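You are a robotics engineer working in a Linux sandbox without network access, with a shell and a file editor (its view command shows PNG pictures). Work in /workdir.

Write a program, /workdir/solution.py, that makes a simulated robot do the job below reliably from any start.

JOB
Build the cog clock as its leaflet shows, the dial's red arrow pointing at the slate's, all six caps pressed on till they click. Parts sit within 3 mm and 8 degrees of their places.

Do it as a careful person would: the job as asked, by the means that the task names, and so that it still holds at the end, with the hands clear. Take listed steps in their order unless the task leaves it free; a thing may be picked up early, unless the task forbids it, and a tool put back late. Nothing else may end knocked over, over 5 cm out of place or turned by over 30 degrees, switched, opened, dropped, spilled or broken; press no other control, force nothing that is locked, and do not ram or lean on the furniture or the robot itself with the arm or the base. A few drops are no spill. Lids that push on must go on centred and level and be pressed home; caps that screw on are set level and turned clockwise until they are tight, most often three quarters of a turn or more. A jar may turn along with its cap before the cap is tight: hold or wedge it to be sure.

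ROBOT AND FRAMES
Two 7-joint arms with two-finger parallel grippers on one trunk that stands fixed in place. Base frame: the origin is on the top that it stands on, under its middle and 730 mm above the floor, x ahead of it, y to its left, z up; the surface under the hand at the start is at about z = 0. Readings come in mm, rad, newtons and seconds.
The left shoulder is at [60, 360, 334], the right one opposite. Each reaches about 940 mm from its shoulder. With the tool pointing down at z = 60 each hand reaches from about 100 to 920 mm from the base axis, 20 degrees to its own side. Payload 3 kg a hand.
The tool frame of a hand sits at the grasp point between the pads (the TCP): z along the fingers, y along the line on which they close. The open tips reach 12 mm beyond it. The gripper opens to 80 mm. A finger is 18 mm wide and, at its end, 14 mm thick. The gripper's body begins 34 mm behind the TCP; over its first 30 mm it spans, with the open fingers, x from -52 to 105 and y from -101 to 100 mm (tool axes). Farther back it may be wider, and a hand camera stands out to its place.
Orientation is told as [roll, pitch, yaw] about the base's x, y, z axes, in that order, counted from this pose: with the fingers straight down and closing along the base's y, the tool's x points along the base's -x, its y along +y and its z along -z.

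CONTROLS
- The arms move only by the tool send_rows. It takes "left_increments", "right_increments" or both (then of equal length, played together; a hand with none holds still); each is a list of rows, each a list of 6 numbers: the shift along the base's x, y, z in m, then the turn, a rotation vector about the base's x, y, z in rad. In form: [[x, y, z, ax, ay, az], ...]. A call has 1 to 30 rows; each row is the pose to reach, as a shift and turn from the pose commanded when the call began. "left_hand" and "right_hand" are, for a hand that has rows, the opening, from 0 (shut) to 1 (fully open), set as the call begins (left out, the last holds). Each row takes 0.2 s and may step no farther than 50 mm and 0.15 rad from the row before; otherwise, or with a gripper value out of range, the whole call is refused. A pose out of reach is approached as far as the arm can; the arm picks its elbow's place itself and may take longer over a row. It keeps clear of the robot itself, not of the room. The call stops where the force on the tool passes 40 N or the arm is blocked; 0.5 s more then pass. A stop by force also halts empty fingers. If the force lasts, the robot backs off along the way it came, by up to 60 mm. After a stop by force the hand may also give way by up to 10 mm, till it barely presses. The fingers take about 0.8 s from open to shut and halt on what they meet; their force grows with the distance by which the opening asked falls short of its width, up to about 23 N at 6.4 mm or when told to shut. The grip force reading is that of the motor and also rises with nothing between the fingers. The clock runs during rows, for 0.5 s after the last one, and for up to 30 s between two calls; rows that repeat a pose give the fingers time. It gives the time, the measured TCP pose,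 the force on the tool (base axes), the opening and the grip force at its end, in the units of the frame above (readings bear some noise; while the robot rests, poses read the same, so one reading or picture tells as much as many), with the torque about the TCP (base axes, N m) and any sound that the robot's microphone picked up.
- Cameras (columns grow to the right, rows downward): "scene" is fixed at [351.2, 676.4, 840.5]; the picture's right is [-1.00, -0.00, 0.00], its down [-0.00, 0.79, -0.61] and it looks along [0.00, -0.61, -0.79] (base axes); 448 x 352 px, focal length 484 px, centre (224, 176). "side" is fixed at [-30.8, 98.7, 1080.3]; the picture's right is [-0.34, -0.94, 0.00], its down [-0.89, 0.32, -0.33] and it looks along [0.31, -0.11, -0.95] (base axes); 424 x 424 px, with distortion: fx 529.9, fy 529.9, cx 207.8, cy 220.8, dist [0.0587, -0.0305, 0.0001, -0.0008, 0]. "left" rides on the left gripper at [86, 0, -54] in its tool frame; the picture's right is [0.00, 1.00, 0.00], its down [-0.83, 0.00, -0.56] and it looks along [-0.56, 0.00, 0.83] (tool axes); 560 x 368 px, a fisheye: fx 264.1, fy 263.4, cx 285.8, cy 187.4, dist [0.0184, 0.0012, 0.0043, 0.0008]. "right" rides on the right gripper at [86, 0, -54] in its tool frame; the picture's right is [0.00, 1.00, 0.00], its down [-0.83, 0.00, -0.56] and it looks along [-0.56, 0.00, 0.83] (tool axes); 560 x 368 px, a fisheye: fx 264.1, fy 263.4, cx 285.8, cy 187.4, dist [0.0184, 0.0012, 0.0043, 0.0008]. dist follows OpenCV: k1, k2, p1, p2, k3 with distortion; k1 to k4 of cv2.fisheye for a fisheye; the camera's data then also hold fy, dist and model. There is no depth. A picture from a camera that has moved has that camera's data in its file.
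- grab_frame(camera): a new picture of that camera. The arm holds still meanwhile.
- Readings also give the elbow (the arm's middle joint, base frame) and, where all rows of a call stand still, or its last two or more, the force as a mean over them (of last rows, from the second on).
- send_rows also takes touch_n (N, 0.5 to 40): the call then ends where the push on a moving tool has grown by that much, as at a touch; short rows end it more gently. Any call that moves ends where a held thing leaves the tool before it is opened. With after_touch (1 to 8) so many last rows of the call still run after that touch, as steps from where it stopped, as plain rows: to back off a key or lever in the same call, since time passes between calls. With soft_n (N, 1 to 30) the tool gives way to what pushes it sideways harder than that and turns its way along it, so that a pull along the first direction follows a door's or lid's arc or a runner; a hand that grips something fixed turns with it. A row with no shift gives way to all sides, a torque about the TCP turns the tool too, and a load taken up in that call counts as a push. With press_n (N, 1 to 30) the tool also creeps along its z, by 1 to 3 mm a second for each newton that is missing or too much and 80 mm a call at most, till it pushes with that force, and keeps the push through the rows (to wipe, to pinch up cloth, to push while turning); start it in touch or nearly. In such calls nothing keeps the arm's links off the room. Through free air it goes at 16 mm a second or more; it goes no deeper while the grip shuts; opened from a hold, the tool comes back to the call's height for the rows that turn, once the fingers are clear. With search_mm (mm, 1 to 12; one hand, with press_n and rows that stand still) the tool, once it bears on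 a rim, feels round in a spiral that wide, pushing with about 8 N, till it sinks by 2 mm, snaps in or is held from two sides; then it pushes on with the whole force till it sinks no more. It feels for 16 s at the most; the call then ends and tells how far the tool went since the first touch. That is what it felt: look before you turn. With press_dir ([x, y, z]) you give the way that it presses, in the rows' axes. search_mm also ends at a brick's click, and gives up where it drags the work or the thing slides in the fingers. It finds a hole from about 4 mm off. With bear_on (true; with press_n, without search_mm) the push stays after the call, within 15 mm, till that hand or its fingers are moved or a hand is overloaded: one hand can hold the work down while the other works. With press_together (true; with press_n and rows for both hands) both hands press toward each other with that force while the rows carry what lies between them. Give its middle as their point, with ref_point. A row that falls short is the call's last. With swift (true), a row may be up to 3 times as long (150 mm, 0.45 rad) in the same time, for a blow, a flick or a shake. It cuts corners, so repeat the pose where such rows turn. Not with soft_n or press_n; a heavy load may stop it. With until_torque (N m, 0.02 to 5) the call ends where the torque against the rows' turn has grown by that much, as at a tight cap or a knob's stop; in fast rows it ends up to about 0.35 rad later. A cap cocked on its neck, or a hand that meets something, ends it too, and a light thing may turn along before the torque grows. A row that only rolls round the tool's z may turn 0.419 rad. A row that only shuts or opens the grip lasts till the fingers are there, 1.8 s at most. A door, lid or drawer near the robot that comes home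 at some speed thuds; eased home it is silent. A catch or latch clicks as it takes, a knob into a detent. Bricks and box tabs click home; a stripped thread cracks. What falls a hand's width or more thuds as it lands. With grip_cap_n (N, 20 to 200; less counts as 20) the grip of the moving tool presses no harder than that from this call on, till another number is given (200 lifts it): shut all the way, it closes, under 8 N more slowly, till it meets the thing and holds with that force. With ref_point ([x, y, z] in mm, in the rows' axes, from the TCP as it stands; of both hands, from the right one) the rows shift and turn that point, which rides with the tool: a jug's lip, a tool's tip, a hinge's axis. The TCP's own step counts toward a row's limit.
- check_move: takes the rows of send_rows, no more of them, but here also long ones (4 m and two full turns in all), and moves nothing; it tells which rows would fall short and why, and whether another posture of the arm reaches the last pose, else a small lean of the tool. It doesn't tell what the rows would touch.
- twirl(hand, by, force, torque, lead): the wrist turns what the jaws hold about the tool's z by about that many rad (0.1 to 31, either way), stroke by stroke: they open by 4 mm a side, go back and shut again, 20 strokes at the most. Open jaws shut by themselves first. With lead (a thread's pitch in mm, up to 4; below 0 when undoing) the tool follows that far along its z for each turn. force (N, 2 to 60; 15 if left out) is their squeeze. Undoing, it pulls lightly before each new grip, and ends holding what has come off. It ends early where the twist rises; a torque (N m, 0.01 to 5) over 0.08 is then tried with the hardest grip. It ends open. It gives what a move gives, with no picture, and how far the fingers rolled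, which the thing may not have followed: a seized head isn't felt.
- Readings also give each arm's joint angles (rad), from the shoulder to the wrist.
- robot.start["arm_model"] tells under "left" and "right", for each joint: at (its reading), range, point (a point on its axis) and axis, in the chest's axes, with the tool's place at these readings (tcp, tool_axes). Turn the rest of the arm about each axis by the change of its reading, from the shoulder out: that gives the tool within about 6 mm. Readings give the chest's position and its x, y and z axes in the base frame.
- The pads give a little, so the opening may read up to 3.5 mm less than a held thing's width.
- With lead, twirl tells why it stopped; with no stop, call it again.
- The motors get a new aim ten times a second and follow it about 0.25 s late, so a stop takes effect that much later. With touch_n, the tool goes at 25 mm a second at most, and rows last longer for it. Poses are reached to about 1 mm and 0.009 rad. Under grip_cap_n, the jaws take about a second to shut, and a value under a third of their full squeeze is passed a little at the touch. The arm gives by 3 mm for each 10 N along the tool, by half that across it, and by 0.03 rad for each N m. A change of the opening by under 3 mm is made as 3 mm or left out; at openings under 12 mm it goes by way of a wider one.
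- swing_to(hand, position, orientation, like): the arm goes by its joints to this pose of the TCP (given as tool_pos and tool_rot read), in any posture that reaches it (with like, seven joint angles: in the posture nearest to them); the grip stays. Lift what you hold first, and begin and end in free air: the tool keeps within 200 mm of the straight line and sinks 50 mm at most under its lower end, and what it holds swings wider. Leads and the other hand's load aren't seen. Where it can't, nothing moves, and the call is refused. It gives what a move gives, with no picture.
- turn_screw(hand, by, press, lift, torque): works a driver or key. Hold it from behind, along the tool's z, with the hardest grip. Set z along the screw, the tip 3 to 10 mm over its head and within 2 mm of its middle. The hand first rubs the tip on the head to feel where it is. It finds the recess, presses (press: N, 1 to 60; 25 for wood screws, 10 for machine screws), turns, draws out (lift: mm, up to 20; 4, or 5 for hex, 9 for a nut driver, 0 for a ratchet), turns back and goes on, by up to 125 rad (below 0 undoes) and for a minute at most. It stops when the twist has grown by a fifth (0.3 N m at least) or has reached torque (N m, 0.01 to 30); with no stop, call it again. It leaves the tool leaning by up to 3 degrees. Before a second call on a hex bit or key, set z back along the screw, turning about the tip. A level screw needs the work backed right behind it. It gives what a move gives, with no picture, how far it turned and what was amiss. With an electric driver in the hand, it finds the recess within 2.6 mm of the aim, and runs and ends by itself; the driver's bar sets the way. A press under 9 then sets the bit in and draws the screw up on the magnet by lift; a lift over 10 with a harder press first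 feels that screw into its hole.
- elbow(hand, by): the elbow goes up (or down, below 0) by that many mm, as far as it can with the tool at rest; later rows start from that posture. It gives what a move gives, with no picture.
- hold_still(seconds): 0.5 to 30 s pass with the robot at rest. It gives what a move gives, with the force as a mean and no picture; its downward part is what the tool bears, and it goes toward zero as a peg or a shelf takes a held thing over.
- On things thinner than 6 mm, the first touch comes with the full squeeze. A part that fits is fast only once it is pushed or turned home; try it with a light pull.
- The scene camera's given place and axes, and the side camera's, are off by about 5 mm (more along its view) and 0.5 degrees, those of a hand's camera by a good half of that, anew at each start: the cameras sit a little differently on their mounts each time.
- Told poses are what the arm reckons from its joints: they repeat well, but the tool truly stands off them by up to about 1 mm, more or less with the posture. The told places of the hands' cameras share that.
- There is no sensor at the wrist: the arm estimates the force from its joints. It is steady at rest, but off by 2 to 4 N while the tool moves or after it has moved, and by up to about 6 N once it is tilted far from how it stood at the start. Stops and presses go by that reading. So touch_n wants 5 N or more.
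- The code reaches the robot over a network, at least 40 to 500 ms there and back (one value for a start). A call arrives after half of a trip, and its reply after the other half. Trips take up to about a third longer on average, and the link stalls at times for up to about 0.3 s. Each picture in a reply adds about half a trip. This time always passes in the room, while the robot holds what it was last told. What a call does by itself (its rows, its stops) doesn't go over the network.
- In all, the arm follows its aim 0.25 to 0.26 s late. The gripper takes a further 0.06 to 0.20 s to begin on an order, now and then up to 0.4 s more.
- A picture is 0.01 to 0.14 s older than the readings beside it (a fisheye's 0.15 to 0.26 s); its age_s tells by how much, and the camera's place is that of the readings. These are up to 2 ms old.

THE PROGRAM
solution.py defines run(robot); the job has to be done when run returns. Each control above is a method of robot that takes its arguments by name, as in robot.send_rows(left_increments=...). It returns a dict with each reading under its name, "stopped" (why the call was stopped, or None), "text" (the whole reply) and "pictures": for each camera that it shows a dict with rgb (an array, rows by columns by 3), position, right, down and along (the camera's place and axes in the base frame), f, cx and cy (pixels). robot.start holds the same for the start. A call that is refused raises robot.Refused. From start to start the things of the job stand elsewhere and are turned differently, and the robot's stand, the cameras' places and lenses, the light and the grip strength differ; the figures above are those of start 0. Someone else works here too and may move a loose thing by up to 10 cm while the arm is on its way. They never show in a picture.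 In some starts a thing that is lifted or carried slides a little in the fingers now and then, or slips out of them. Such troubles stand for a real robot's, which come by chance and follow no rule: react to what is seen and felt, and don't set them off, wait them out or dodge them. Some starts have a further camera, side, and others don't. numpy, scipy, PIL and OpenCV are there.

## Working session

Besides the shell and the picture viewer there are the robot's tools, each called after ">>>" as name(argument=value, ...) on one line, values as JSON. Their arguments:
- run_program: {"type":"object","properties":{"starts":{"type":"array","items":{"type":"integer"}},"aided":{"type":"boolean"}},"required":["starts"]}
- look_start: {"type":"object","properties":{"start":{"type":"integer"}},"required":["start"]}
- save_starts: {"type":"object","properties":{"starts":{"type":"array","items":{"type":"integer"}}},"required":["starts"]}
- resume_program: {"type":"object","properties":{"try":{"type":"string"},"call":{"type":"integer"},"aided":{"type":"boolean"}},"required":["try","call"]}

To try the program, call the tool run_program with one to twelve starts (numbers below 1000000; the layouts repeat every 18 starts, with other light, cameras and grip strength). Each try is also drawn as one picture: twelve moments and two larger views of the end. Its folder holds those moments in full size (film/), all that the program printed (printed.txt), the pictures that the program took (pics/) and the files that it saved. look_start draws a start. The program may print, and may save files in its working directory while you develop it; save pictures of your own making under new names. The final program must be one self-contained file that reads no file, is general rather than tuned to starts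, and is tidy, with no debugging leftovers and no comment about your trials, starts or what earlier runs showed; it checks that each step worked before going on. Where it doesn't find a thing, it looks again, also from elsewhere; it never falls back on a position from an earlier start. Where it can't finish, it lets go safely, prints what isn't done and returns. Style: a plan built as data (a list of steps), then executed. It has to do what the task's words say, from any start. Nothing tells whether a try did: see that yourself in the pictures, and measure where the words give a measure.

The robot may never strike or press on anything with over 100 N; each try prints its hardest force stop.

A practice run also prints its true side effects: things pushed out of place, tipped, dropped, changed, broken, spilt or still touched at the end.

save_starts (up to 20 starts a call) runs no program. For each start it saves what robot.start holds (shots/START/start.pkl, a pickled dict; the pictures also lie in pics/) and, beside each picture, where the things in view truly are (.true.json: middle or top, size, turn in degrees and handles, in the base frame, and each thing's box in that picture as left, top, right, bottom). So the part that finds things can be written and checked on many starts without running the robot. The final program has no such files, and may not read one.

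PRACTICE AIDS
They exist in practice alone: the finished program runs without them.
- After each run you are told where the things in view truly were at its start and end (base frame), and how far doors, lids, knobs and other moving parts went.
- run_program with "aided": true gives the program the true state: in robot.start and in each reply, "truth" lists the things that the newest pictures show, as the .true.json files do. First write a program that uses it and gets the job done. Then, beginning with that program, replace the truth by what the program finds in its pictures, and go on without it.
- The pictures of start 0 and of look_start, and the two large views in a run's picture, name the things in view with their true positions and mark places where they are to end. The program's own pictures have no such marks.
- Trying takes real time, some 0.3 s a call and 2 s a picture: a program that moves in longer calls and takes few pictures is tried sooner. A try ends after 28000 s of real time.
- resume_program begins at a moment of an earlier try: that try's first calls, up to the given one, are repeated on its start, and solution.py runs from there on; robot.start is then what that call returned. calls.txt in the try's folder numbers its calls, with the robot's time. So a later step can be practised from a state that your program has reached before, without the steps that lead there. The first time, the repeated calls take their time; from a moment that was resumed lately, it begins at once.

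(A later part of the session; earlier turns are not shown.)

```bash
cd /workdir && cat dev/src/80_builder.py dev/src/90_plan.py
```

```text
# ---------------------------------------------------------------- building

HOVER = 8.0

# Shifts along the tool's x and y for finding a pin. From one picture its distance is less sure than its direction.
NUDGES = [(0, 0), (-1, 0), (1, 0), (0, 0), (0, 1), (0, -1), (-2, 0), (2, 0), (-3, 0), (3, 0)]


@dataclass(frozen=True)
class Step:
    """A part, the pin that it goes on, and its turn from the slate's arrow, anticlockwise in degrees."""
    part: str
    pin: str
    yaw: float = 0.0

    @property
    def kind(self):
        return KINDS[self.part]


@dataclass(frozen=True, order=True)
class Finding:
    """Whether a view shows a part on its pin clearly, how much of it, and by how many mm too high and degrees turned it sits."""
    clear: bool
    share: float
    high: float
    turned: float

    @property
    def amiss(self):
        return self.high > 2 or abs(self.turned) > 5

    def corrected(self, pose):
        return pose.turned(turn(Z, self.turned)).shifted(max(self.high, 0) * Z)


class Builder(Handler):
    """Puts parts on their pins."""

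    def undone(self, plan):
        return [step for step in plan if not (self.scene and step.kind in [part.kind for part in self.scene.stack(step.pin)])]

    def place_of(self, step):
        """The step's part at its place, in the slate's frame."""
        below = sum(part.kind.height for part in self.scene.stack(step.pin))
        return Part(step.kind, Pose([*PINS[step.pin][:2], below], turn(Z, step.yaw)))

    def depth_of(self, step):
        """How far the step's part goes down its pin."""
        return PINS[step.pin][2] - self.place_of(step).pose.pos[2]

    def seatings(self, step, load):
        """The tool's ways down the pin with this load, one for each turn at which the part looks the same."""
        place = self.scene.slate @ self.place_of(step).pose
        ends = [place @ Pose(rot=turn(Z, yaw)) @ load.pose.inv for yaw in np.arange(0, 360, step.kind.period or 15)]
        return [[end.shifted(Z * (self.depth_of(step) + HOVER)), end] for end in ends]

    def can_seat(self, arm, room, step, load):
        ways = self.seatings(step, load)
        costs = strain(arm, room, [way[-1] for way in ways])
        return any(cost < 25 and room.clear_way(way, OPENING, 1.5) for cost, way in zip(costs, ways))

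    def grasps_to_seat(self, part, step):
        """Options of taking the part so that it can go straight onto its pin."""
        def plan(choices, arm):
            ways = (room.clear_way(way_in(pose), OPENING, 1) for _, pose in choices)
            return next((way for way in ways if way and self.can_seat(arm, room, step, part.carried(way[-1].inv))), None)

        room = Room(self.scene, part)
        if part.pose.tilt < (30 if part.kind in DISCS else 6):
            for spin, pitch, _ in approaches(part, (0, 12, -12, 25), aligned=True):
                if choices := sorted(holds(room, part, spin, pitch, sideways=False), key=lambda choice: choice[0]):
                    yield choices[0][0] + 0.6 * abs(pitch), choices[0][1], partial(plan, choices)

    def check_load(self, arm, view, knocked):
        """Sees how the load sits in the fingers: as it was gripped, or slid, or tipped. Returns how much of it shows."""
        kind, tool = arm.load.kind, view.tool
        pose, (x, y, z) = tool @ arm.load.pose, tool.rot.T
        spin = [3 * pose.axis] if kind.period else []
        firm = part_fit(kind, pose, [view], freedom([2 * x, 0.5 * y, 0.4 * z], [0.5 * y, *spin]), play=0)
        firm.refine(5, 4, 3, 2, 2).judge()
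        most = (42 if firm.share < 0.5 else 0) if knocked else (14 if firm.share < 0.28 else 0)
        tips = range(-most, most + 1, 14)
        guesses = [pose.turned(turn(y, degrees), tool.pos + 8 * z).shifted(-sunk * Z) for degrees in tips for sunk in (0, 3)]
        ways = freedom([3 * x, 0.5 * y, 3 * z], [(10 if most else 0.5) * y, *spin])
        slid = best_fit([part_fit(kind, guess, [view], ways, play=0, doubt=0.06) for guess in guesses], 6, 5, 4, 3, 2, 2)
        fit = slid if slid.net > firm.net + 12 else firm
        self.debug_load(arm, view, firm, slid, fit)
        if fit.share > 0.2 or fit.net > firm.net + 30:
            arm.load = Part(kind, tool.inv @ fit.pose)
        return fit.share

    def check_slate(self, view, part):
        """The slate's pose as this view has it, with the part in front. Its place on the board is brought up to date."""
        scene = self.scene
        blockers = [(solid, other.pose) for other in [*scene.built, part] for solid in other.kind.shape.solids]
        guesses = [Fit(SLATE, scene.slate.turned(turn(Z, yaw)), [view], FLAT, blockers).seek(8) for yaw in (-2, 0, 2)]
        ways = freedom([3 * X, 3 * Y, Z], [0.4 * X, 0.4 * Y, Z])
        fit = Fit(SLATE, best_fit(guesses, 6, 4, 3).pose, [view], ways, blockers).refine(4, 3, 2, 2).judge()
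        self.debug_slate(view, fit)
        if fit.share < 0.3:
            scene.stale = True
            raise Trouble("the slate is no longer where it was")
        scene.slate = Pose([*fit.pose.pos[:2], SLATE_TOP], turn(Z, fit.pose.yaw))
        return fit.pose

    def take_aim(self, arm, step, knocked):
        """Lines the load up over its pin by eye. Returns the tool's pose at the foot of the pin."""
        for _ in range(3):
            view = arm.look()
            self.check_load(arm, view, knocked)
            sight = self.check_slate(view, arm.load.carried(view.tool)) @ PINS[step.pin] - view.pose.pos
            top = self.scene.slate @ PINS[step.pin]
            error = view.pose.pos + sight * (top - view.pose.pos)[2] / sight[2] - top
            nearest = min(self.seatings(step, arm.load), key=lambda way: arm.aim.gap(way[0])[1])
            above, end = (pose.shifted(error) for pose in nearest)
            if self.room().gap([end], OPENING) < -0.5:
                raise Trouble(f"the {step.part} has slid too far in the fingers")
            if arm.aim.near(above, 5, 4):
                break
            arm.follow([above])
        return end

    def has_tipped(self, arm, step):
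        """Whether the load has tipped against its pin. It is also thought so the first time that it can't be made out there."""
        unseen = self.check_load(arm, arm.look(), knocked=True) < 0.12
        return arm.load.carried(arm.pose).pose.tilt > 15 or unseen and not self.recurs("obscure", self.place_of(step).middle)

    def seat(self, arm, step):
        """Threads the load onto its pin, lowers it and lets go. Returns how far above its place it was let go."""
        room = self.room()
        options = [(cost, way[-1], partial(room.clear_way, way, OPENING, margin))
                   for margin, cost in ((1.5, 0), (0, 30)) for way in self.seatings(step, arm.load)]
        if not self.go_to_best(options, [arm])[0]:
            raise Trouble(f"the {step.part} can't be brought to its pin as it is held")
        for misses, nudge in enumerate(NUDGES):
            end = self.take_aim(arm, step, knocked=misses > 0)
            brink = end.pos[2] + self.depth_of(step)
            arm.settle(Pose([*(end @ [*nudge, 0])[:2], brink + 3], end.rot))
            self.debug_brink(arm, end, nudge)
            entered = any(depth - arm.sink(brink - depth, 10, 0.6) > 3.3 for depth in (4.5, 6.5))
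            self.debug_entry(arm, end, brink, entered)
            if entered:
                break
            arm.load = arm.load.carried(Pose(max(0, arm.pose.pos[2] - brink) * -Z @ arm.pose.rot))
            arm.lift(max(brink, arm.pose.pos[2]) + HOVER)
        else:
            raise Trouble(f"the {step.part} does not go onto its pin")
        for _ in range(2):
            if arm.pose.pos[2] > end.pos[2] + 5:
                arm.sink(end.pos[2] + 3, 12, 3)
        short = arm.sink(end.pos[2] - 1, 8, 0.6) - 1
        self.debug_bottom(arm, short)
        if short > max(4.5, self.depth_of(step) - 14) or CLICK not in arm.sounds and self.has_tipped(arm, step):
            arm.lift(brink + 2 * step.kind.reach + HOVER)
            raise Trouble(f"the {step.part} has jammed or tipped on its pin")
        arm.let_go(OPENING)
        arm.lift(brink + HOVER + 10)
        return short

    def press_home(self, cap):
        """Presses on a cap with the shut fingers, harder each time till it clicks, then once more. A leaning hand binds it."""
        room, options = Room(self.scene, cap), []
        for yaw, (cost, pitch) in product(range(0, 360, 15), [(0, 0), (150, 5), (200, 10)]):
            pose = looking(cap.pose @ (cap.kind.height * Z), tool_rot(yaw, pitch), (0, 0, 12))
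            options.append((cost, pose, partial(room.clear_way, [pose.shifted(25 * Z), pose.shifted(4 * Z)], OPENING, 1)))
        arm, way = self.go_to_best(options, self.arms)
        if arm:
            arm.grip(0)
            arm.follow(way, stride=5)
            for force in range(10, 39, 4):
                if CLICK in arm.sounds:
                    break
                arm.bear_down(force)
            arm.bear_down(min(force, 22))
            arm.lift(way[0].pos[2] + 8)
            arm.grip(OPENING)

    def inspect(self, place, newest, view, raised):
        """What the view shows of the part at a place, with the newest part put on."""
        scene, kind = self.scene, place.kind
        seen = self.check_slate(view, newest.carried(scene.slate)) @ place.pose
        blockers = scene.blockers([other for other in [*scene.seated, newest] if other is not place])
        guesses = [[seen.turned(turn(Z, yaw)).shifted(height * Z) for height in np.arange(0, max(raised, 0) + 2, 4)]
                   for yaw in np.arange(0, kind.period or 1, 12)]
        straight, *turned = ([pin_fit(kind, pose, [view], blockers, play=0) for pose in row] for row in guesses)
        fit = best_fit(straight, 6, 4, 3, 2, 2)
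        for guess in best((guess.judge(2.5) for guess in chain(*turned)), 3):
            if guess.refine(6, 4, 3, 2, 2).judge().net > fit.net + 15:
                fit = guess
        self.debug_confirm(kind, view, seen, fit)
        turn_shows = not kind.period or fit.firmness[-1] > 15
        turned = turn_shows * wrap(fit.pose.yaw - seen.yaw, kind.period or 360)
        return Finding(turn_shows and fit.share > 0.35, fit.share, (fit.pose.pos - seen.pos)[2], turned)

    def appraise(self, place, newest, view, raised=0.0):
        """Inspects the part at a place, in case of doubt also from another side.

        A dark spacer has to show from both sides, since from one it looks much the same if it lies beside its pin.
        """
        finding, faint = self.inspect(place, newest, view, raised), place.kind is KINDS["short spacer"]
        if faint or finding.amiss or not finding.clear:
            for other in self.look_at(self.scene.slate @ place.middle, CLOSE_BY, [view]):
                finding = (min if faint else max)(finding, self.inspect(place, newest, other, raised))
        return finding

    def still_true(self, stack, newest, view):
        """Whether each dial and hand of a stack still points as it should. From one that doesn't up, all count as loose again."""
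        scene = self.scene
        for i, place in enumerate(stack):
            if place.kind.period == 360 and (finding := self.appraise(place, newest, view)).amiss:
                print(f"The {place.kind.name} no longer sits right, and has to go on anew."); log("  UNSEAT", place.kind.name)
                scene.seated = [other for other in scene.seated if other not in stack[i:]]
                scene.loose += [Part(other.kind, finding.corrected(scene.slate @ other.pose)) for other in stack[i:]]
                return False
        return True

    def confirm(self, arm, step, raised):
        """Counts the part as seated, once it is seen that it and those under it sit right, and that a cap has clicked."""
        scene, place, is_cap = self.scene, self.place_of(step), step.kind.family == "cap"
        scene.loose.append(part := place.carried(scene.slate))
        if not (is_cap and CLICK in arm.sounds):
            view = arm.look()
            finding = self.appraise(place, place, view, raised)
            if finding.share < (0.24 if raised < 5 or is_cap else 0.35):
                scene.loose.remove(part)
                scene.expect(part, spread=35)
                raise Trouble(f"the {step.part} is not on its pin")
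            part.pose = finding.corrected(scene.slate @ place.pose)
            if not self.still_true(scene.stack(step.pin), place, view):
                return
            if finding.amiss and not is_cap:
                raise Trouble(f"the {step.part} does not sit right")
        for _ in range(2):
            if is_cap and not self.clicked():
                self.press_home(part)
        if is_cap and not self.clicked():
            raise Stuck(f"the cap on the {step.pin} pin does not click")
        scene.loose.remove(part)
        scene.seated.append(place)

    def clicked(self):
        return any(CLICK in arm.sounds for arm in self.arms)

    def clear_hand(self):
        """Lifts the busy hand, and puts down what it holds."""
        if arm := self.busy:
            arm.lift(arm.aim.pos[2] + 20)
            if arm.load:
                self.put_aside(arm)

    def rider(self, pin, part):
        """The topmost thing, other than the part, that lies loose on a pin; None if there is none."""
        top = self.scene.slate @ PINS[pin]
        riders = [thing for thing in self.scene.loose if thing is not part and level_distance(thing.middle, top) < 6]
        return max(riders, key=lambda thing: thing.middle[2], default=None)

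    def attempt(self, step):
        """Puts the step's part on, or first frees its pin or puts it where it can be taken. Tells whether it went on."""
        part = self.find(step.kind)
        if rider := self.rider(step.pin, part):
            if not self.clear_away(rider):
                raise Stuck(f"the {step.pin} pin can't be freed")
            return False
        if part.overturned and 2 * part.kind.reach > 80:
            raise Stuck(f"the {step.part} lies on its face, and is too wide for the fingers")
        if arm := self.take(part, self.grasps_to_seat(part, step)):
            for other in self.arms:
                other.sounds = ""
            self.confirm(arm, step, self.seat(arm, step))
            return True
        if not (self.shift(part) or step.kind in SMALL and self.push(part)):
            self.make_room(part)
        return False

    def carry_out(self, step):
        """Tries till the part is on. When troubles mount, the table is surveyed anew, as things may have been moved."""
        troubled, troubles = False, 0
        for _ in range(20):
            try:
                if troubled:
                    self.clear_hand()
                troubled = False
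                if self.attempt(step):
                    return
            except Trouble as trouble:
                print(f"{step.part}: {trouble}"); log("  TROUBLE", trouble)
                troubled, troubles = True, troubles + 1
                if self.scene and troubles % 4 == 0:
                    self.scene.stale = True
                if isinstance(trouble, Slip):
                    self.scene.expect(trouble.part, spread=40)
        raise Stuck(f"the {step.part} could not be put on the {step.pin} pin")

    def lay_down(self):
        """Lowers a load that found no free place till it rests on what is below, and lets go of it."""
        if (arm := self.busy) and arm.load:
            height = arm.aim.pos[2]
            arm.sink(0, 7, 2.5)
            arm.let_go(OPENING)
            arm.lift(height)

    def retire(self):
        """Leaves the hands empty and clear of the work."""
        for action in (self.clear_hand, self.lay_down, self.park):
            try:
                action()
            except Trouble as trouble:
                print(f"While leaving: {trouble}.")


# ---------------------------------------------------------------- the leaflet's steps

PLAN = [
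    Step("big steel wheel", "lower right"),
    Step("big brass wheel", "upper left"),
    Step("tall spacer", "centre"),
    Step("middle spacer", "upper right"),
    Step("short spacer", "left"),
    Step("short spacer", "right"),
    Step("teal wheel", "right"),
    Step("copper wheel", "left"),
    Step("small brass wheel", "upper right"),
    Step("cap", "lower right"),
    Step("cap", "upper left"),
    Step("cap", "left"),
    Step("cap", "right"),
    Step("cap", "upper right"),
    Step("dial", "centre"),
    Step("hour hand", "centre", 57.5),
    Step("minute hand", "centre", -60),
    Step("cap", "centre"),
]


def run(robot):
    builder = Builder(robot)
    try:
        builder.draw_back()
        for _ in range(2 * len(PLAN)):
            if undone := builder.undone(PLAN):
                builder.carry_out(undone[0])
    except (Stuck, Trouble) as reason:
        print(f"Stopping: {reason}.")
    builder.retire()
    for step in (undone := builder.undone(PLAN)):
        print(f"Not done: the {step.part} on the {step.pin} pin.")
    if not undone:
        print("The clock is built.")
```

```bash
cd /workdir && cat dev/src/75_handler.py dev/src/70_robot.py
```

```text
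# ---------------------------------------------------------------- finding, taking and putting down

# Places on the slate about which a lost part is sought.
SLATE_PLACES = [*product((0, -56, 56), (-28, 28)), *product((-84, -28, 28, 84), (-56, 0, 56))]


class Handler(Robot):
    """Finds loose parts, takes them up and puts them down elsewhere."""

    def __init__(self, robot):
        super().__init__(robot)
        self.pushed_from, self.put_at, self.mishaps = [], [], {}
        self.slate_tour = cycle(SLATE_PLACES)

    def recurs(self, mishap, place):
        """Notes a mishap. Tells whether the last one of its sort happened at the same place."""
        last, self.mishaps[mishap] = self.mishaps.get(mishap, np.inf), place
        return np.linalg.norm(last - place) < 5

    def take_stock(self):
        views = self.survey() + (self.corner_looks() if self.scene else [])
        self.scene = scene = self.scene or Scene(views)
        if not scene.find_slate(views) and not scene.slate:
            self.scene = None
            raise Trouble("the slate is not in sight")
        scene.stale = False
        on_slate = [thing for thing in scene.loose if rectangle_distance(scene.slate, SLATE_HALF, thing.middle) < 0]
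        scene.loose = on_slate + scene.spots(views, Grid(scene.board, scene.table_low, scene.table_high, 2.0))

    def examine(self, spot, kinds):
        """Looks at a spot from two sides, and notes the part that is there or that none is.

        A part that barely shows, or lies at the fringe of the search, is sought again about its place, with a further look.
        """
        views = self.look_at(spot.middle, CLOSE_BY)
        views += self.look_at(spot.middle, CLOSE_BY, views) if views else []
        net, part = recognise(self.scene, kinds, spot, views) if views else (0, None)
        if part and (net < 15 or level_distance(part.middle, spot.middle) > spot.spread - 3):
            views += self.look_at(part.middle, CLOSE_BY, views)
            net, part = recognise(self.scene, kinds, replace(spot, middle=part.middle, spread=10), views)
        self.scene.loose.remove(spot)
        if net <= 0:
            return None
        apart = [level_distance(part.hull, thing.middle).min() > 4 for thing in self.scene.loose]
        self.scene.loose = [*compress(self.scene.loose, apart), part]
        return part

    def find(self, kind):
        """A part of this kind: among what is known, after a new survey, at every other spot, or on the slate."""
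        for round_ in range(3):
            if not self.scene or self.scene.stale or round_:
                self.take_stock()
            near = self.busy.aim.pos if self.busy else self.scene.slate.pos
            likeliest = sorted(self.scene.loose, key=lambda thing: np.linalg.norm(thing.middle - near) - 1000 * thing.weight)
            for thing in sorted(likeliest, key=lambda thing: isinstance(thing, Spot)):
                if thing in self.scene.loose and (kind in thing.kinds or round_ == 2):
                    part = thing if isinstance(thing, Part) else self.examine(thing, list(dict.fromkeys([kind, *thing.kinds])))
                    if part and part.kind is kind:
                        return part
        for x, y in islice(self.slate_tour, len(SLATE_PLACES)):
            if part := self.examine(self.scene.expect(Part(kind, self.scene.slate @ Pose([x, y, 0])), spread=34), [kind]):
                return part
        raise Stuck(f"no {kind.name} is to be found")

    def grasps_to_shift(self, part, grips):
        """Options of taking the part by these grips so that it can be put down elsewhere.

        Where the hand can't get over a small part, the fingers open wide, and one of them sweeps it to the middle.
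        A part that lies askew to that sweep tends to roll out of the fingers.
        """
        def plan(poses, _arm):
            for pose in poses:
                opening = opening_for(part, pose)
                hand = pose @ hand_points(opening)
                apart = solids_gap(ROBOT_BLOCKERS, hand).min() > 2 and (opening == OPENING or berth_gaps(hand).min() > 3.5)
                if (apart and room.clear_way(way_in(pose), opening, 1)
                        and all(rest.gap([pose], narrower) > 1 for narrower in range(OPENING, opening, 13))):
                    return way_in(pose)
            return None

        room, rest = Room(self.scene, part), Room(self.scene, ignored=part)
        hemmed_in = part.kind in SMALL and solids_gap(ROBOT_BLOCKERS, part.middle) < 120
        for choices in filter(None, grips(room, part, 5 if hemmed_in else 15)):
            for offset in OFFSETS if hemmed_in else [0]:
                ranked = sorted(choices, key=lambda choice: choice[0] + bool(offset) * choice[1].pos[2])[:10]
                sweep = offset * ranked[0][1].rot[:, 1]
                poses = [pose.shifted(sweep) for _, pose in ranked if not (offset and topples(pose, part))]
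                if poses and rest.can_slide(part, sweep):
                    drift = abs(sweep @ part.pose.axis) * np.linalg.norm(np.cross(unit(sweep), part.pose.axis))
                    yield ranked[0][0] + 5 * abs(offset) ** 0.5 + 10 * drift, poses[0], partial(plan, poses)

    def take(self, part, options):
        """Takes the part up by the best of the options. Returns the arm that holds it, or None if none will do."""
        arm, way = self.go_to_best(list(options), self.arms)
        if not arm:
            return None
        kind, scene, opening = part.kind, self.scene, opening_for(part, way[-1])
        arm.grip(opening)
        scene.loose.remove(part)
        scene.loose.append(spot := Spot(kind.lookalikes, part.middle, part.hull, 2.0))
        looks, ways = kind.tinged if scene.pins_near(part.middle, kind.hub) else kind, freedom([3 * X, 3 * Y, Z], [2 * Z])
        fit = best_fit([part_fit(looks, part.pose, shown, ways, scene.blockers(), play=0).seek(4)
                        for shown in showings(scene, kind, spot, [arm.look()])], 3, 2, 2)
        self.debug_take(arm, part, fit)
        if fit.share > 0.25:
            part = Part(kind, fit.pose)
        elif not self.recurs("unseen", part.middle):
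            raise Trouble(f"the {kind.name} does not show where it was")
        amended = [pose.shifted((part.middle - spot.middle) * (X + Y)) for pose in way]
        way = amended if arm.reaches(amended) else way
        arm.move(way[:1])
        if not any(arm.move(way[-1:], stride=4, touch_n=8) or arm.pose.near(way[-1], 1.5, 3) for _ in range(2)):
            if self.recurs("blocked", part.middle):
                scene.suspect(arm.pose @ np.array([[0, side * (opening / 2 + 7), 12] for side in (-1, 1)]))
            arm.move(way[:1])
            raise Trouble(f"the fingers met something on their way to the {kind.name}")
        arm.grip(0)
        held = part.carried(arm.pose.inv)
        across = arm.opening > 35 if part.overturned else abs(arm.opening - 2 * kind.hub + 1) < 2
        if not across and (arm.opening < SHUT or abs(held.pose.axis[1]) < 0.1 or kind in DISCS):
            spot.spread = 24
            arm.grip(opening)
            arm.move(way[:1])
            raise Trouble(f"the fingers did not close squarely on the {kind.name}")
        scene.loose = [thing for thing in scene.loose if thing is not spot and thing.weight > 0]
        squared = swing(held.pose.axis, held.pose.axis * (X + Z if across else Y))
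        arm.load = Part(kind, held.pose.turned(squared, held.middle).shifted(-held.middle * Y))
        rises = [top[2] + 10 - part.pose.pos[2] for top in scene.pins_near(part.middle, kind.reach)]
        arm.lift(arm.aim.pos[2] + max([25, *rises]))
        return arm

    def free_places(self, kind, near):
        """Points on level ground with room for a part and for the fingers, as (cost, point).

        Those used lately cost more, and so do those by the table's open side, over which a part could roll.
        """
        scene, room = self.scene, self.room()
        points = Grid(scene.board, scene.table_low, scene.table_high, 20.0).points.reshape(-1, 3)
        points[:, 2] = scene.ground(points)
        around = points[:, None] + np.c_[circle(kind.reach + 30, 12), np.zeros(12)]
        points = points[np.all(scene.open_ground(around) & (scene.ground(around) == around[..., 2]), axis=1)]
        space = np.array([level_distance(room.points, point).min() for point in points]) - kind.reach
        awkward = np.max([280 - points[:, 0], points[:, 0] - 500, 260 - solids_gap(PEDESTALS, points), 0 * space], axis=0)
        walled, brink = 200 - solids_gap(room.solids, points), 330 - scene.table_high[1] + (scene.board.inv @ points)[:, 1]
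        used = sum(level_distance(points, at) < 80 for at in self.put_at[-3:])
        costs = (0.02 * np.linalg.norm(points - near, axis=1) + 0.5 * np.maximum(60 - space, 0) + 0.2 * awkward
                 + 0.04 * np.maximum(walled, 0) + 0.04 * np.maximum(brink, 0) + 6 * used)
        return [(costs[i], points[i]) for i in np.argsort(costs)[:40] if space[i] > 15]

    def put_aside(self, arm):
        """Puts the load down at a free place, upright if it can be."""
        def plan(end, _arm):
            return room.clear_way([end.shifted(25 * Z), end], opening, 1) if room.arm_gap(arm, end) > 8 else None

        room, load, opening = self.room(), arm.load, round(min(arm.opening + 20, 80))
        places = self.free_places(load.kind, arm.aim.pos)
        for _, tool in set_downs(load)[:2]:
            ends = [(cost, Pose(point, turn(Z, yaw)) @ tool) for (cost, point), yaw in product(places, range(0, 360, 30))]
            if way := self.go_to_best([(cost, end, partial(plan, end)) for cost, end in ends], [arm])[1]:
                break
        else:
            raise Trouble(f"there is no place to put the {load.kind.name} down")
        arm.sink(way[-1].pos[2] - 0.5, 7, 2.5)
        part = load.carried(arm.pose)
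        self.put_at.append(part.middle)
        self.scene.expect(part, spread=12 if part.pose.tilt < 45 else 30).kinds = part.kind.lookalikes
        arm.let_go(opening)
        arm.move([way_in(arm.aim.shifted(10 * Z), max(35, load.kind.reach + 15))[0]], stride=12)

    def shift(self, part):
        """Puts the part at a free place. Tells whether a hand could get at it."""
        for grips in [rim_holds] if part.overturned else [steady_holds] if part.kind in DISCS else [steady_holds, pinches]:
            if arm := self.take(part, self.grasps_to_shift(part, grips)):
                self.put_aside(arm)
                return True
        return False

    def push(self, part):
        """Pushes a small part out of a tight place, by a stroke not yet tried. Tells whether a hand could get behind it."""
        def plan(start, end, _arm):
            clear = room.clear_way(way_in(start), 0, 0.5) and rest.clear_way(in_steps(start, [end], 10, 90), 0, 0.5)
            return clear and [way_in(start)[0], start, end]

        room, rest = Room(self.scene, part), Room(self.scene, ignored=part)
        options = [(cost, start, partial(plan, start, end)) for cost, start, end in strokes(rest, part)
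                   if not any(start.near(earlier, 6, 20) for earlier in self.pushed_from)]
        arm, way = self.go_to_best(options, self.arms, widest=0)
        if arm:
            above, start, end = way
            self.pushed_from.append(start)
            if arm.move([start], stride=4, touch_n=8) or arm.pose.near(start, 1.5, 3):
                arm.move([end], stride=4, touch_n=12)
            self.scene.loose.remove(part)
            self.scene.expect(part.carried(Pose((arm.pose.pos - start.pos) * (X + Y))), spread=25)
            arm.move([arm.aim.shifted(above.pos - start.pos)], stride=12)
        return bool(arm)

    def clear_away(self, thing):
        """Puts a part, or what lies at a spot, at a free place. Tells whether it is out of the way."""
        part = thing if isinstance(thing, Part) else self.examine(thing, thing.kinds)
        return not part or self.shift(part)

    def make_room(self, part):
        """Clears away the nearest neighbour of the part that a hand can get at."""
        def distance(thing):
            return np.linalg.norm(thing.hull - part.middle, axis=1).min()

        for thing in sorted(self.scene.loose, key=distance):
            if thing is not part and thing in self.scene.loose and distance(thing) < 140 and self.clear_away(thing):
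                return
        raise Stuck(f"no hand can get at the {part.kind.name}")
# ---------------------------------------------------------------- moving about

# Where each camera goes to survey the table: its position, and the tool's yaw and pitch.
SURVEY = {"left": [((420, 280, 330), 0, 34), ((420, 20, 300), 0, 34), ((330, 60, 260), -46, 26), ((190, 150, 330), -90, 34)],
          "right": [((420, -330, 330), 0, 34), ((420, -90, 300), 0, 34), ((330, -100, 260), 46, 26), ((220, -170, 320), 90, 34),
                    ((220, 100, 300), 90, 26)]}

# Where a thing may lie in the tool's frame for a close look or a wide one, as (cost, place).
CLOSE_BY = [(0, (10, 0, 62)), (8, (60, 0, 80)), (20, (40, 0, 135))]
FROM_AFAR = [(0, (-60, 0, 170)), (10, (-100, 0, 240))]


class Robot:
    """Both arms, with the scene that they work in."""

    def __init__(self, robot):
        self.arms = [Arm(robot, side) for side in SIDES]
        self.scene = self.busy = None

    def room(self):
        return Room(self.scene) if self.scene else None

    def glide(self, arm, goal, then):
        """Goes to the goal by a low way."""
        for way in low_ways(arm, self.room(), goal, then):
            if arm.reaches([*way, goal, *then]):
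                arm.follow(way[:1], way)
                arm.follow([goal], stride=5)
                return True
        return False

    def fly(self, arm, goal, then, tight=False):
        """Goes up, swings across by the joints, which also sets the elbow right, and goes down to the goal."""
        room = self.room()
        rise, top = next(ways_up(arm, room, goal, arm.linkage.solve([goal])[0][0]) if room else iter(()), (None, None))
        if not rise:
            return False
        down, across = [*rise[::-1], goal], arm.linkage.poses(between(arm.posture, top))
        if tight and not arm.reaches([*across, *down, *then]) and arm.reaches(across):
            return False
        if not (up := next((way for way, _ in islice(ways_up(arm, room, arm.aim, arm.posture), 6) if arm.reaches(way)), None)):
            return False
        arm.follow(up)
        postures = between(arm.posture, top)
        direct = within_reach(arm, room, postures) and room.passable(arm, arm.linkage.poses(postures))
        aloft = (direct or arm.swing_to(GATES[arm.side], tries=25)) and arm.swing_to(down[0], top, tries=3)
        if aloft and arm.reaches([*down, *then]):
            arm.retreat = rise if tight else []
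            arm.follow(down[:-1])
            arm.follow([goal], stride=5)
            return True
        return False

    def travel(self, arm, goal, then=()):
        """Takes the hand to the goal, if there is a way there and on through the later poses. Tells whether there was."""
        if self.busy is not arm:
            self.park()
            self.busy = arm
            arm.swing_to(GATES[arm.side])
        if retreat := [pose for pose in arm.retreat if pose.pos[2] > arm.aim.pos[2]]:
            arm.move(retreat)
        arm.retreat, ends = [], [goal, *then]
        if body_gaps(arm, ends, arm.linkage.solve(ends)[0]).min() < 12:
            return self.fly(arm, goal, then, tight=True)
        low = (arm.load or arm.aim.near(goal, 90, 30)) and abs(arm.posture[2]) < 0.8
        return any(go(arm, goal, then) for go in ((self.glide, self.fly) if low else (self.fly, self.glide)))

    def park(self):
        """Takes the busy arm out of the other's way."""
        if arm := self.busy:
            if not self.travel(arm, GATES[arm.side]):
                arm.lift(ALOFT)
                arm.swing_to(GATES[arm.side], tries=25)
            if not arm.swing_to(PARKED[arm.side]):
                raise Trouble(f"the {arm.side} arm finds no way back")
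            self.busy = None

    def draw_back(self):
        """Brings the open hands up and away from wherever they stood."""
        for arm in self.arms:
            x, y, z = arm.pose.pos
            arm.move([Pose([min(x, 450), y, max(z, 330)], arm.pose.rot)], **{arm.side + "_hand": 1})
            arm.swing_to(PARKED[arm.side])

    def go_to_best(self, options, arms, widest=OPENING):
        """Starts on the cheapest option that an arm can follow, and returns the arm and the option's poses.

        An option is (cost, pose, plan): the pose is about where it ends, and plan(arm) gives its poses or None.
        Empty fingers that stand wider than the plans allow for are narrowed first.
        """
        room, ends, ranked = self.room(), [pose for _, pose, _ in options], []
        for arm in arms if options else ():
            detour = [0.03 * arm.aim.gap(end)[1] if arm is self.busy else 8 for end in ends]
            astray = [0.05 * max(0, 100 - SIDES[arm.side] * end.pos[1]) for end in ends]
            costs = strain(arm, room, ends) + detour + astray + [cost for cost, _, _ in options]
            ranked += [(cost, plan, arm) for cost, (_, _, plan) in zip(costs, options) if np.isfinite(cost)]
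        ranked.sort(key=lambda entry: entry[0])
        if ranked:
            least, _, first = ranked[0]
            ranked.sort(key=lambda entry: ((entry[0] - least) // 30, entry[2] is not first))
        plans = ((arm, plan(arm)) for _, plan, arm in ranked)
        sound = ((arm, poses) for arm, poses in plans
                 if poses and np.isfinite(strain(arm, room, [*poses, poses[-1].shifted(25 * Z)])).all())
        for arm, poses in islice(sound, 100):
            if not arm.load and arm.opening > widest + 3:
                arm.grip(widest)
            if self.travel(arm, poses[0], poses[1:]):
                return arm, poses
        return None, None

    def survey(self):
        """Pictures of the whole table."""
        views = []
        for arm in self.arms:
            own = []
            for position, yaw, pitch in SURVEY[arm.side]:
                if self.travel(arm, looking(np.array(position), tool_rot(yaw, pitch), CAMERA_MOUNT.pos)):
                    own.append(arm.look())
            if own and not self.scene:
                arm.board_tint = commonest_tint(np.vstack([view.board_tint() for view in own]))
                for view in own:
                    view.tint -= arm.board_tint
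            views += own
        return views

    def corner_looks(self):
        """Pictures of the table's corners, of which the survey shows little."""
        low, high = self.scene.table_low + (200, 90), self.scene.table_high - (110, 90)
        corners = [self.scene.board @ [x, y, -BOARD_TOP] for y in (low[1], high[1]) for x in (low[0], high[0])]
        return [view for corner in corners for view in self.look_at(corner, FROM_AFAR)]

    def look_at(self, point, places, earlier=()):
        """A list of one picture of the point, from another side than the earlier ones; empty if no hand can look there."""
        def plan(pose, _arm):
            return room.clear_way([pose], 80, 10) and room.clear_way([pose], OPENING, 10)

        room, blockers, options = self.room(), self.scene.blockers(), []
        around = point + np.c_[circle(9, 6), [-3] * 6]
        for yaw, pitch, (cost, at) in product(range(0, 360, 20), (0, 25, 48), places):
            pose = looking(point, tool_rot(yaw, pitch), at)
            eye = pose @ CAMERA_MOUNT.pos
            alike = sum(max(0, 50 - angle(eye - point, view.pose.pos - point)) for view in earlier)
            hidden = sum(solid.hides(frame.inv @ around, frame.inv @ eye).mean() for solid, frame in blockers[:10])
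            options.append((cost + 0.15 * pitch + alike + 40 * hidden, pose, partial(plan, pose)))
        arm, _ = self.go_to_best(options, self.arms, widest=80)
        if arm and arm.opening < 60:
            arm.grip(80)
        return [arm.look()] if arm else []
```

```bash
cd /workdir && cat dev/src/40_linkage.py | sed -n 60,210p; python -m py_compile solution.py && awk 'length>130' solution.py | wc -l; grep -n 'debug\|log(' solution.py; wc -l solution.py
```

```text
        for pose in poses:
            halfway, _ = self.nearer(postures[-1], pose.pos, pose.rot, 0 * postures[0])
            postures.append(self.nearer(halfway, pose.pos, pose.rot, 0 * postures[0])[0])
        return np.vstack(postures)

    def slack(self, postures):
        return np.minimum(postures - self.limits[:, 0], self.limits[:, 1] - postures).min(axis=1)

    def balls(self, postures):
        """The centres of balls of RADII that cover the arm from the elbow to the hand."""
        points, axes, tip, rot = self.chain(postures)
        elbow, wrist, hinge, aside, ahead = points[:, 3], points[:, 5], axes[:, 3], axes[:, 5], rot[:, :, 2]
        forearm = axes[:, 4] * ((elbow - wrist) * axes[:, 4]).sum(axis=1, keepdims=True)
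        return np.stack([elbow - 55 * hinge, elbow + 55 * hinge, wrist + 0.68 * forearm, wrist + 0.33 * forearm + 60 * aside,
                         wrist, wrist + 80 * aside, tip - 235 * ahead, tip - 150 * ahead], 1)


def in_steps(start, poses, shift, degrees):
    """The way from the start through the poses, in steps no longer than given."""
    steps = []
    for before, pose in zip([start, *poses], poses):
        count = int(max(np.divide(before.gap(pose), (shift, degrees))) + 0.999)
        steps += [before.toward(pose, (i + 1) / count) for i in range(count)]
    return steps


class Arm:
    """One arm with its hand and camera.

    The aim is the pose last commanded, the load is in the tool's frame, and the retreat is the way out of a tight place.
    """

    def __init__(self, robot, side):
        self.robot, self.side, start = robot, side, robot.start
        self.linkage = Linkage(start["arm_model"][side], Pose(start["chest position"], np.transpose(start["chest axes"])))
        self.load, self.retreat, self.sounds = None, [], ""
        self.mount, self.board_tint = None, np.zeros(2, np.float32)
        self.note(start)

    def note(self, reply):
        lean = Rotation.from_euler("xyz", reply[self.side + "_tool_rot"]).as_matrix()
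        self.aim = self.pose = Pose(reply[self.side + "_tool_pos"], lean @ TOOL_DOWN)
        self.posture, self.opening = np.array(reply[self.side + "_joint angles"]), reply[self.side + "_gripper_width"]
        self.sounds += reply.get("text", "").partition("heard")[2].partition("\n")[0]
        if self.load and self.opening < SHUT:
            part, self.load = self.load.carried(self.pose), None
            raise Slip(part)

    def rows(self, poses):
        rows, before = [], np.zeros(3)
        for pose in poses:
            spin = rotvec(pose.rot @ self.aim.rot.T)
            before = min(spin, spin - 2 * np.pi * unit(spin), key=lambda choice: np.linalg.norm(choice - before))
            rows.append(np.r_[(pose.pos - self.aim.pos) / 1000, before].tolist())
        return {self.side + "_increments": rows}

    def reaches(self, poses):
        """The robot's own word on whether the arm can pass through the poses."""
        picks = np.unique(np.linspace(0, len(poses) - 1, 30).round().astype(int))
        try:
            return "fall short" not in self.robot.check_move(**self.rows([poses[i] for i in picks]))["text"]
        except self.robot.Refused:
            return False

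    def send(self, poses, **options):
        """Sends one call of rows. Tells whether the hand got to the last pose."""
        try:
            reply = self.robot.send_rows(**self.rows(poses), **options)
        except self.robot.Refused as refusal:
            raise Trouble(f"a move of the {self.side} arm was refused: {refusal}") from None
        self.note(reply)
        if not reply["stopped"] and self.pose.near(poses[-1], 2.5, 1.5):
            self.aim = poses[-1].toward(self.pose, 0.5)
        return not reply["stopped"] and self.pose.near(poses[-1], 6, 3)

    def move(self, poses, stride=40.0, **options):
        """Moves through the poses. Tells whether the way was free."""
        for _ in range(20):
            steps = in_steps(self.aim, poses, stride, 7.5) + poses[-1:]
            if not self.send(steps[:30], **options):
                return False
            if not (poses := steps[30:]):
                return True
        return False

    def follow(self, *ways, stride=40.0):
        for way in ways:
            if not all(self.aim.near(pose, 1, 0.5) for pose in way) and not self.move(way, stride):
                raise Trouble(f"the {self.side} arm was stopped on its way")

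    def settle(self, pose):
        """Goes to the pose, and makes up for what the joints fall short by."""
        self.move([pose], stride=10)
        for _ in range(2):
            if level_distance(self.pose.pos, pose.pos) > 0.25:
                self.aim = self.pose
                self.send([pose] * 2)

    def sink(self, height, force, stride):
        """Lowers the hand to the height, or till it meets the force. Returns how far above that height it ends."""
        self.move([Pose([*self.aim.pos[:2], height], self.aim.rot)], stride, touch_n=force)
        return self.pose.pos[2] - height

    def bear_down(self, force):
        """Pushes down with the force and keeps the push up, so that what snaps in also goes all the way home.

        Past the most that the robot meters, the hand is sent a little deeper instead.
        """
        if force <= 30:
            self.send([self.aim] * 10, press_n=force, press_dir=[0, 0, -1])
        else:
            self.send([self.aim.shifted(-0.9 * Z)] * 10)

    def lift(self, height):
        """Raises the hand to the height, or as near to it as the joints go freely."""
        way = in_steps(self.aim, [Pose([*self.aim.pos[:2], height], self.aim.rot)], 3, 90)
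        if free := list(compress(way, np.cumprod(self.linkage.slack(self.linkage.track(self.posture, way)[1:]) > 0.01))):
            self.move(free[-1:], stride=12)

    def swing_to(self, pose, like=None, tries=1):
        """Goes by the joints, through free air, to the pose: elbow up, or like a given posture. Tells whether the robot would.

        Its search for a way round its own body does not succeed every time.
        """
        lean = Rotation.from_matrix(pose.rot @ TOOL_DOWN).as_euler("xyz")
        like = self.linkage.solve([pose])[0][0] if like is None else like
        order = dict(hand=self.side, position=pose.pos.tolist(), orientation=lean.tolist(), like=like.tolist())
        for _ in range(tries):
            with suppress(self.robot.Refused):
                reply = self.robot.swing_to(**order)
                self.note(reply)
                if reply["stopped"]:
                    raise Trouble(f"the {self.side} arm was stopped on its way")
                return True
        return False

    def grip(self, opening):
        self.send([self.aim] * 3, **{self.side + "_hand": opening / 80})

    def let_go(self, opening):
        self.load = None
        self.grip(opening)

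    def look(self):
        picture = self.robot.grab_frame(camera=self.side)["pictures"][self.side]
        self.mount = self.mount or find_mount(picture, self.opening)
        view = View(picture, self.opening, self.mount)
        view.tint -= self.board_tint
        return view


0
417:        logs = np.log(cv2.GaussianBlur(rgb, (0, 0), 0.7) + 4)
2385 solution.py
```

```bash
cd /workdir && cp solution.py dev/final_083.py && rm -rf dev/src_083 && cp -r dev/src dev/src_083
```

```text
(no output)
```

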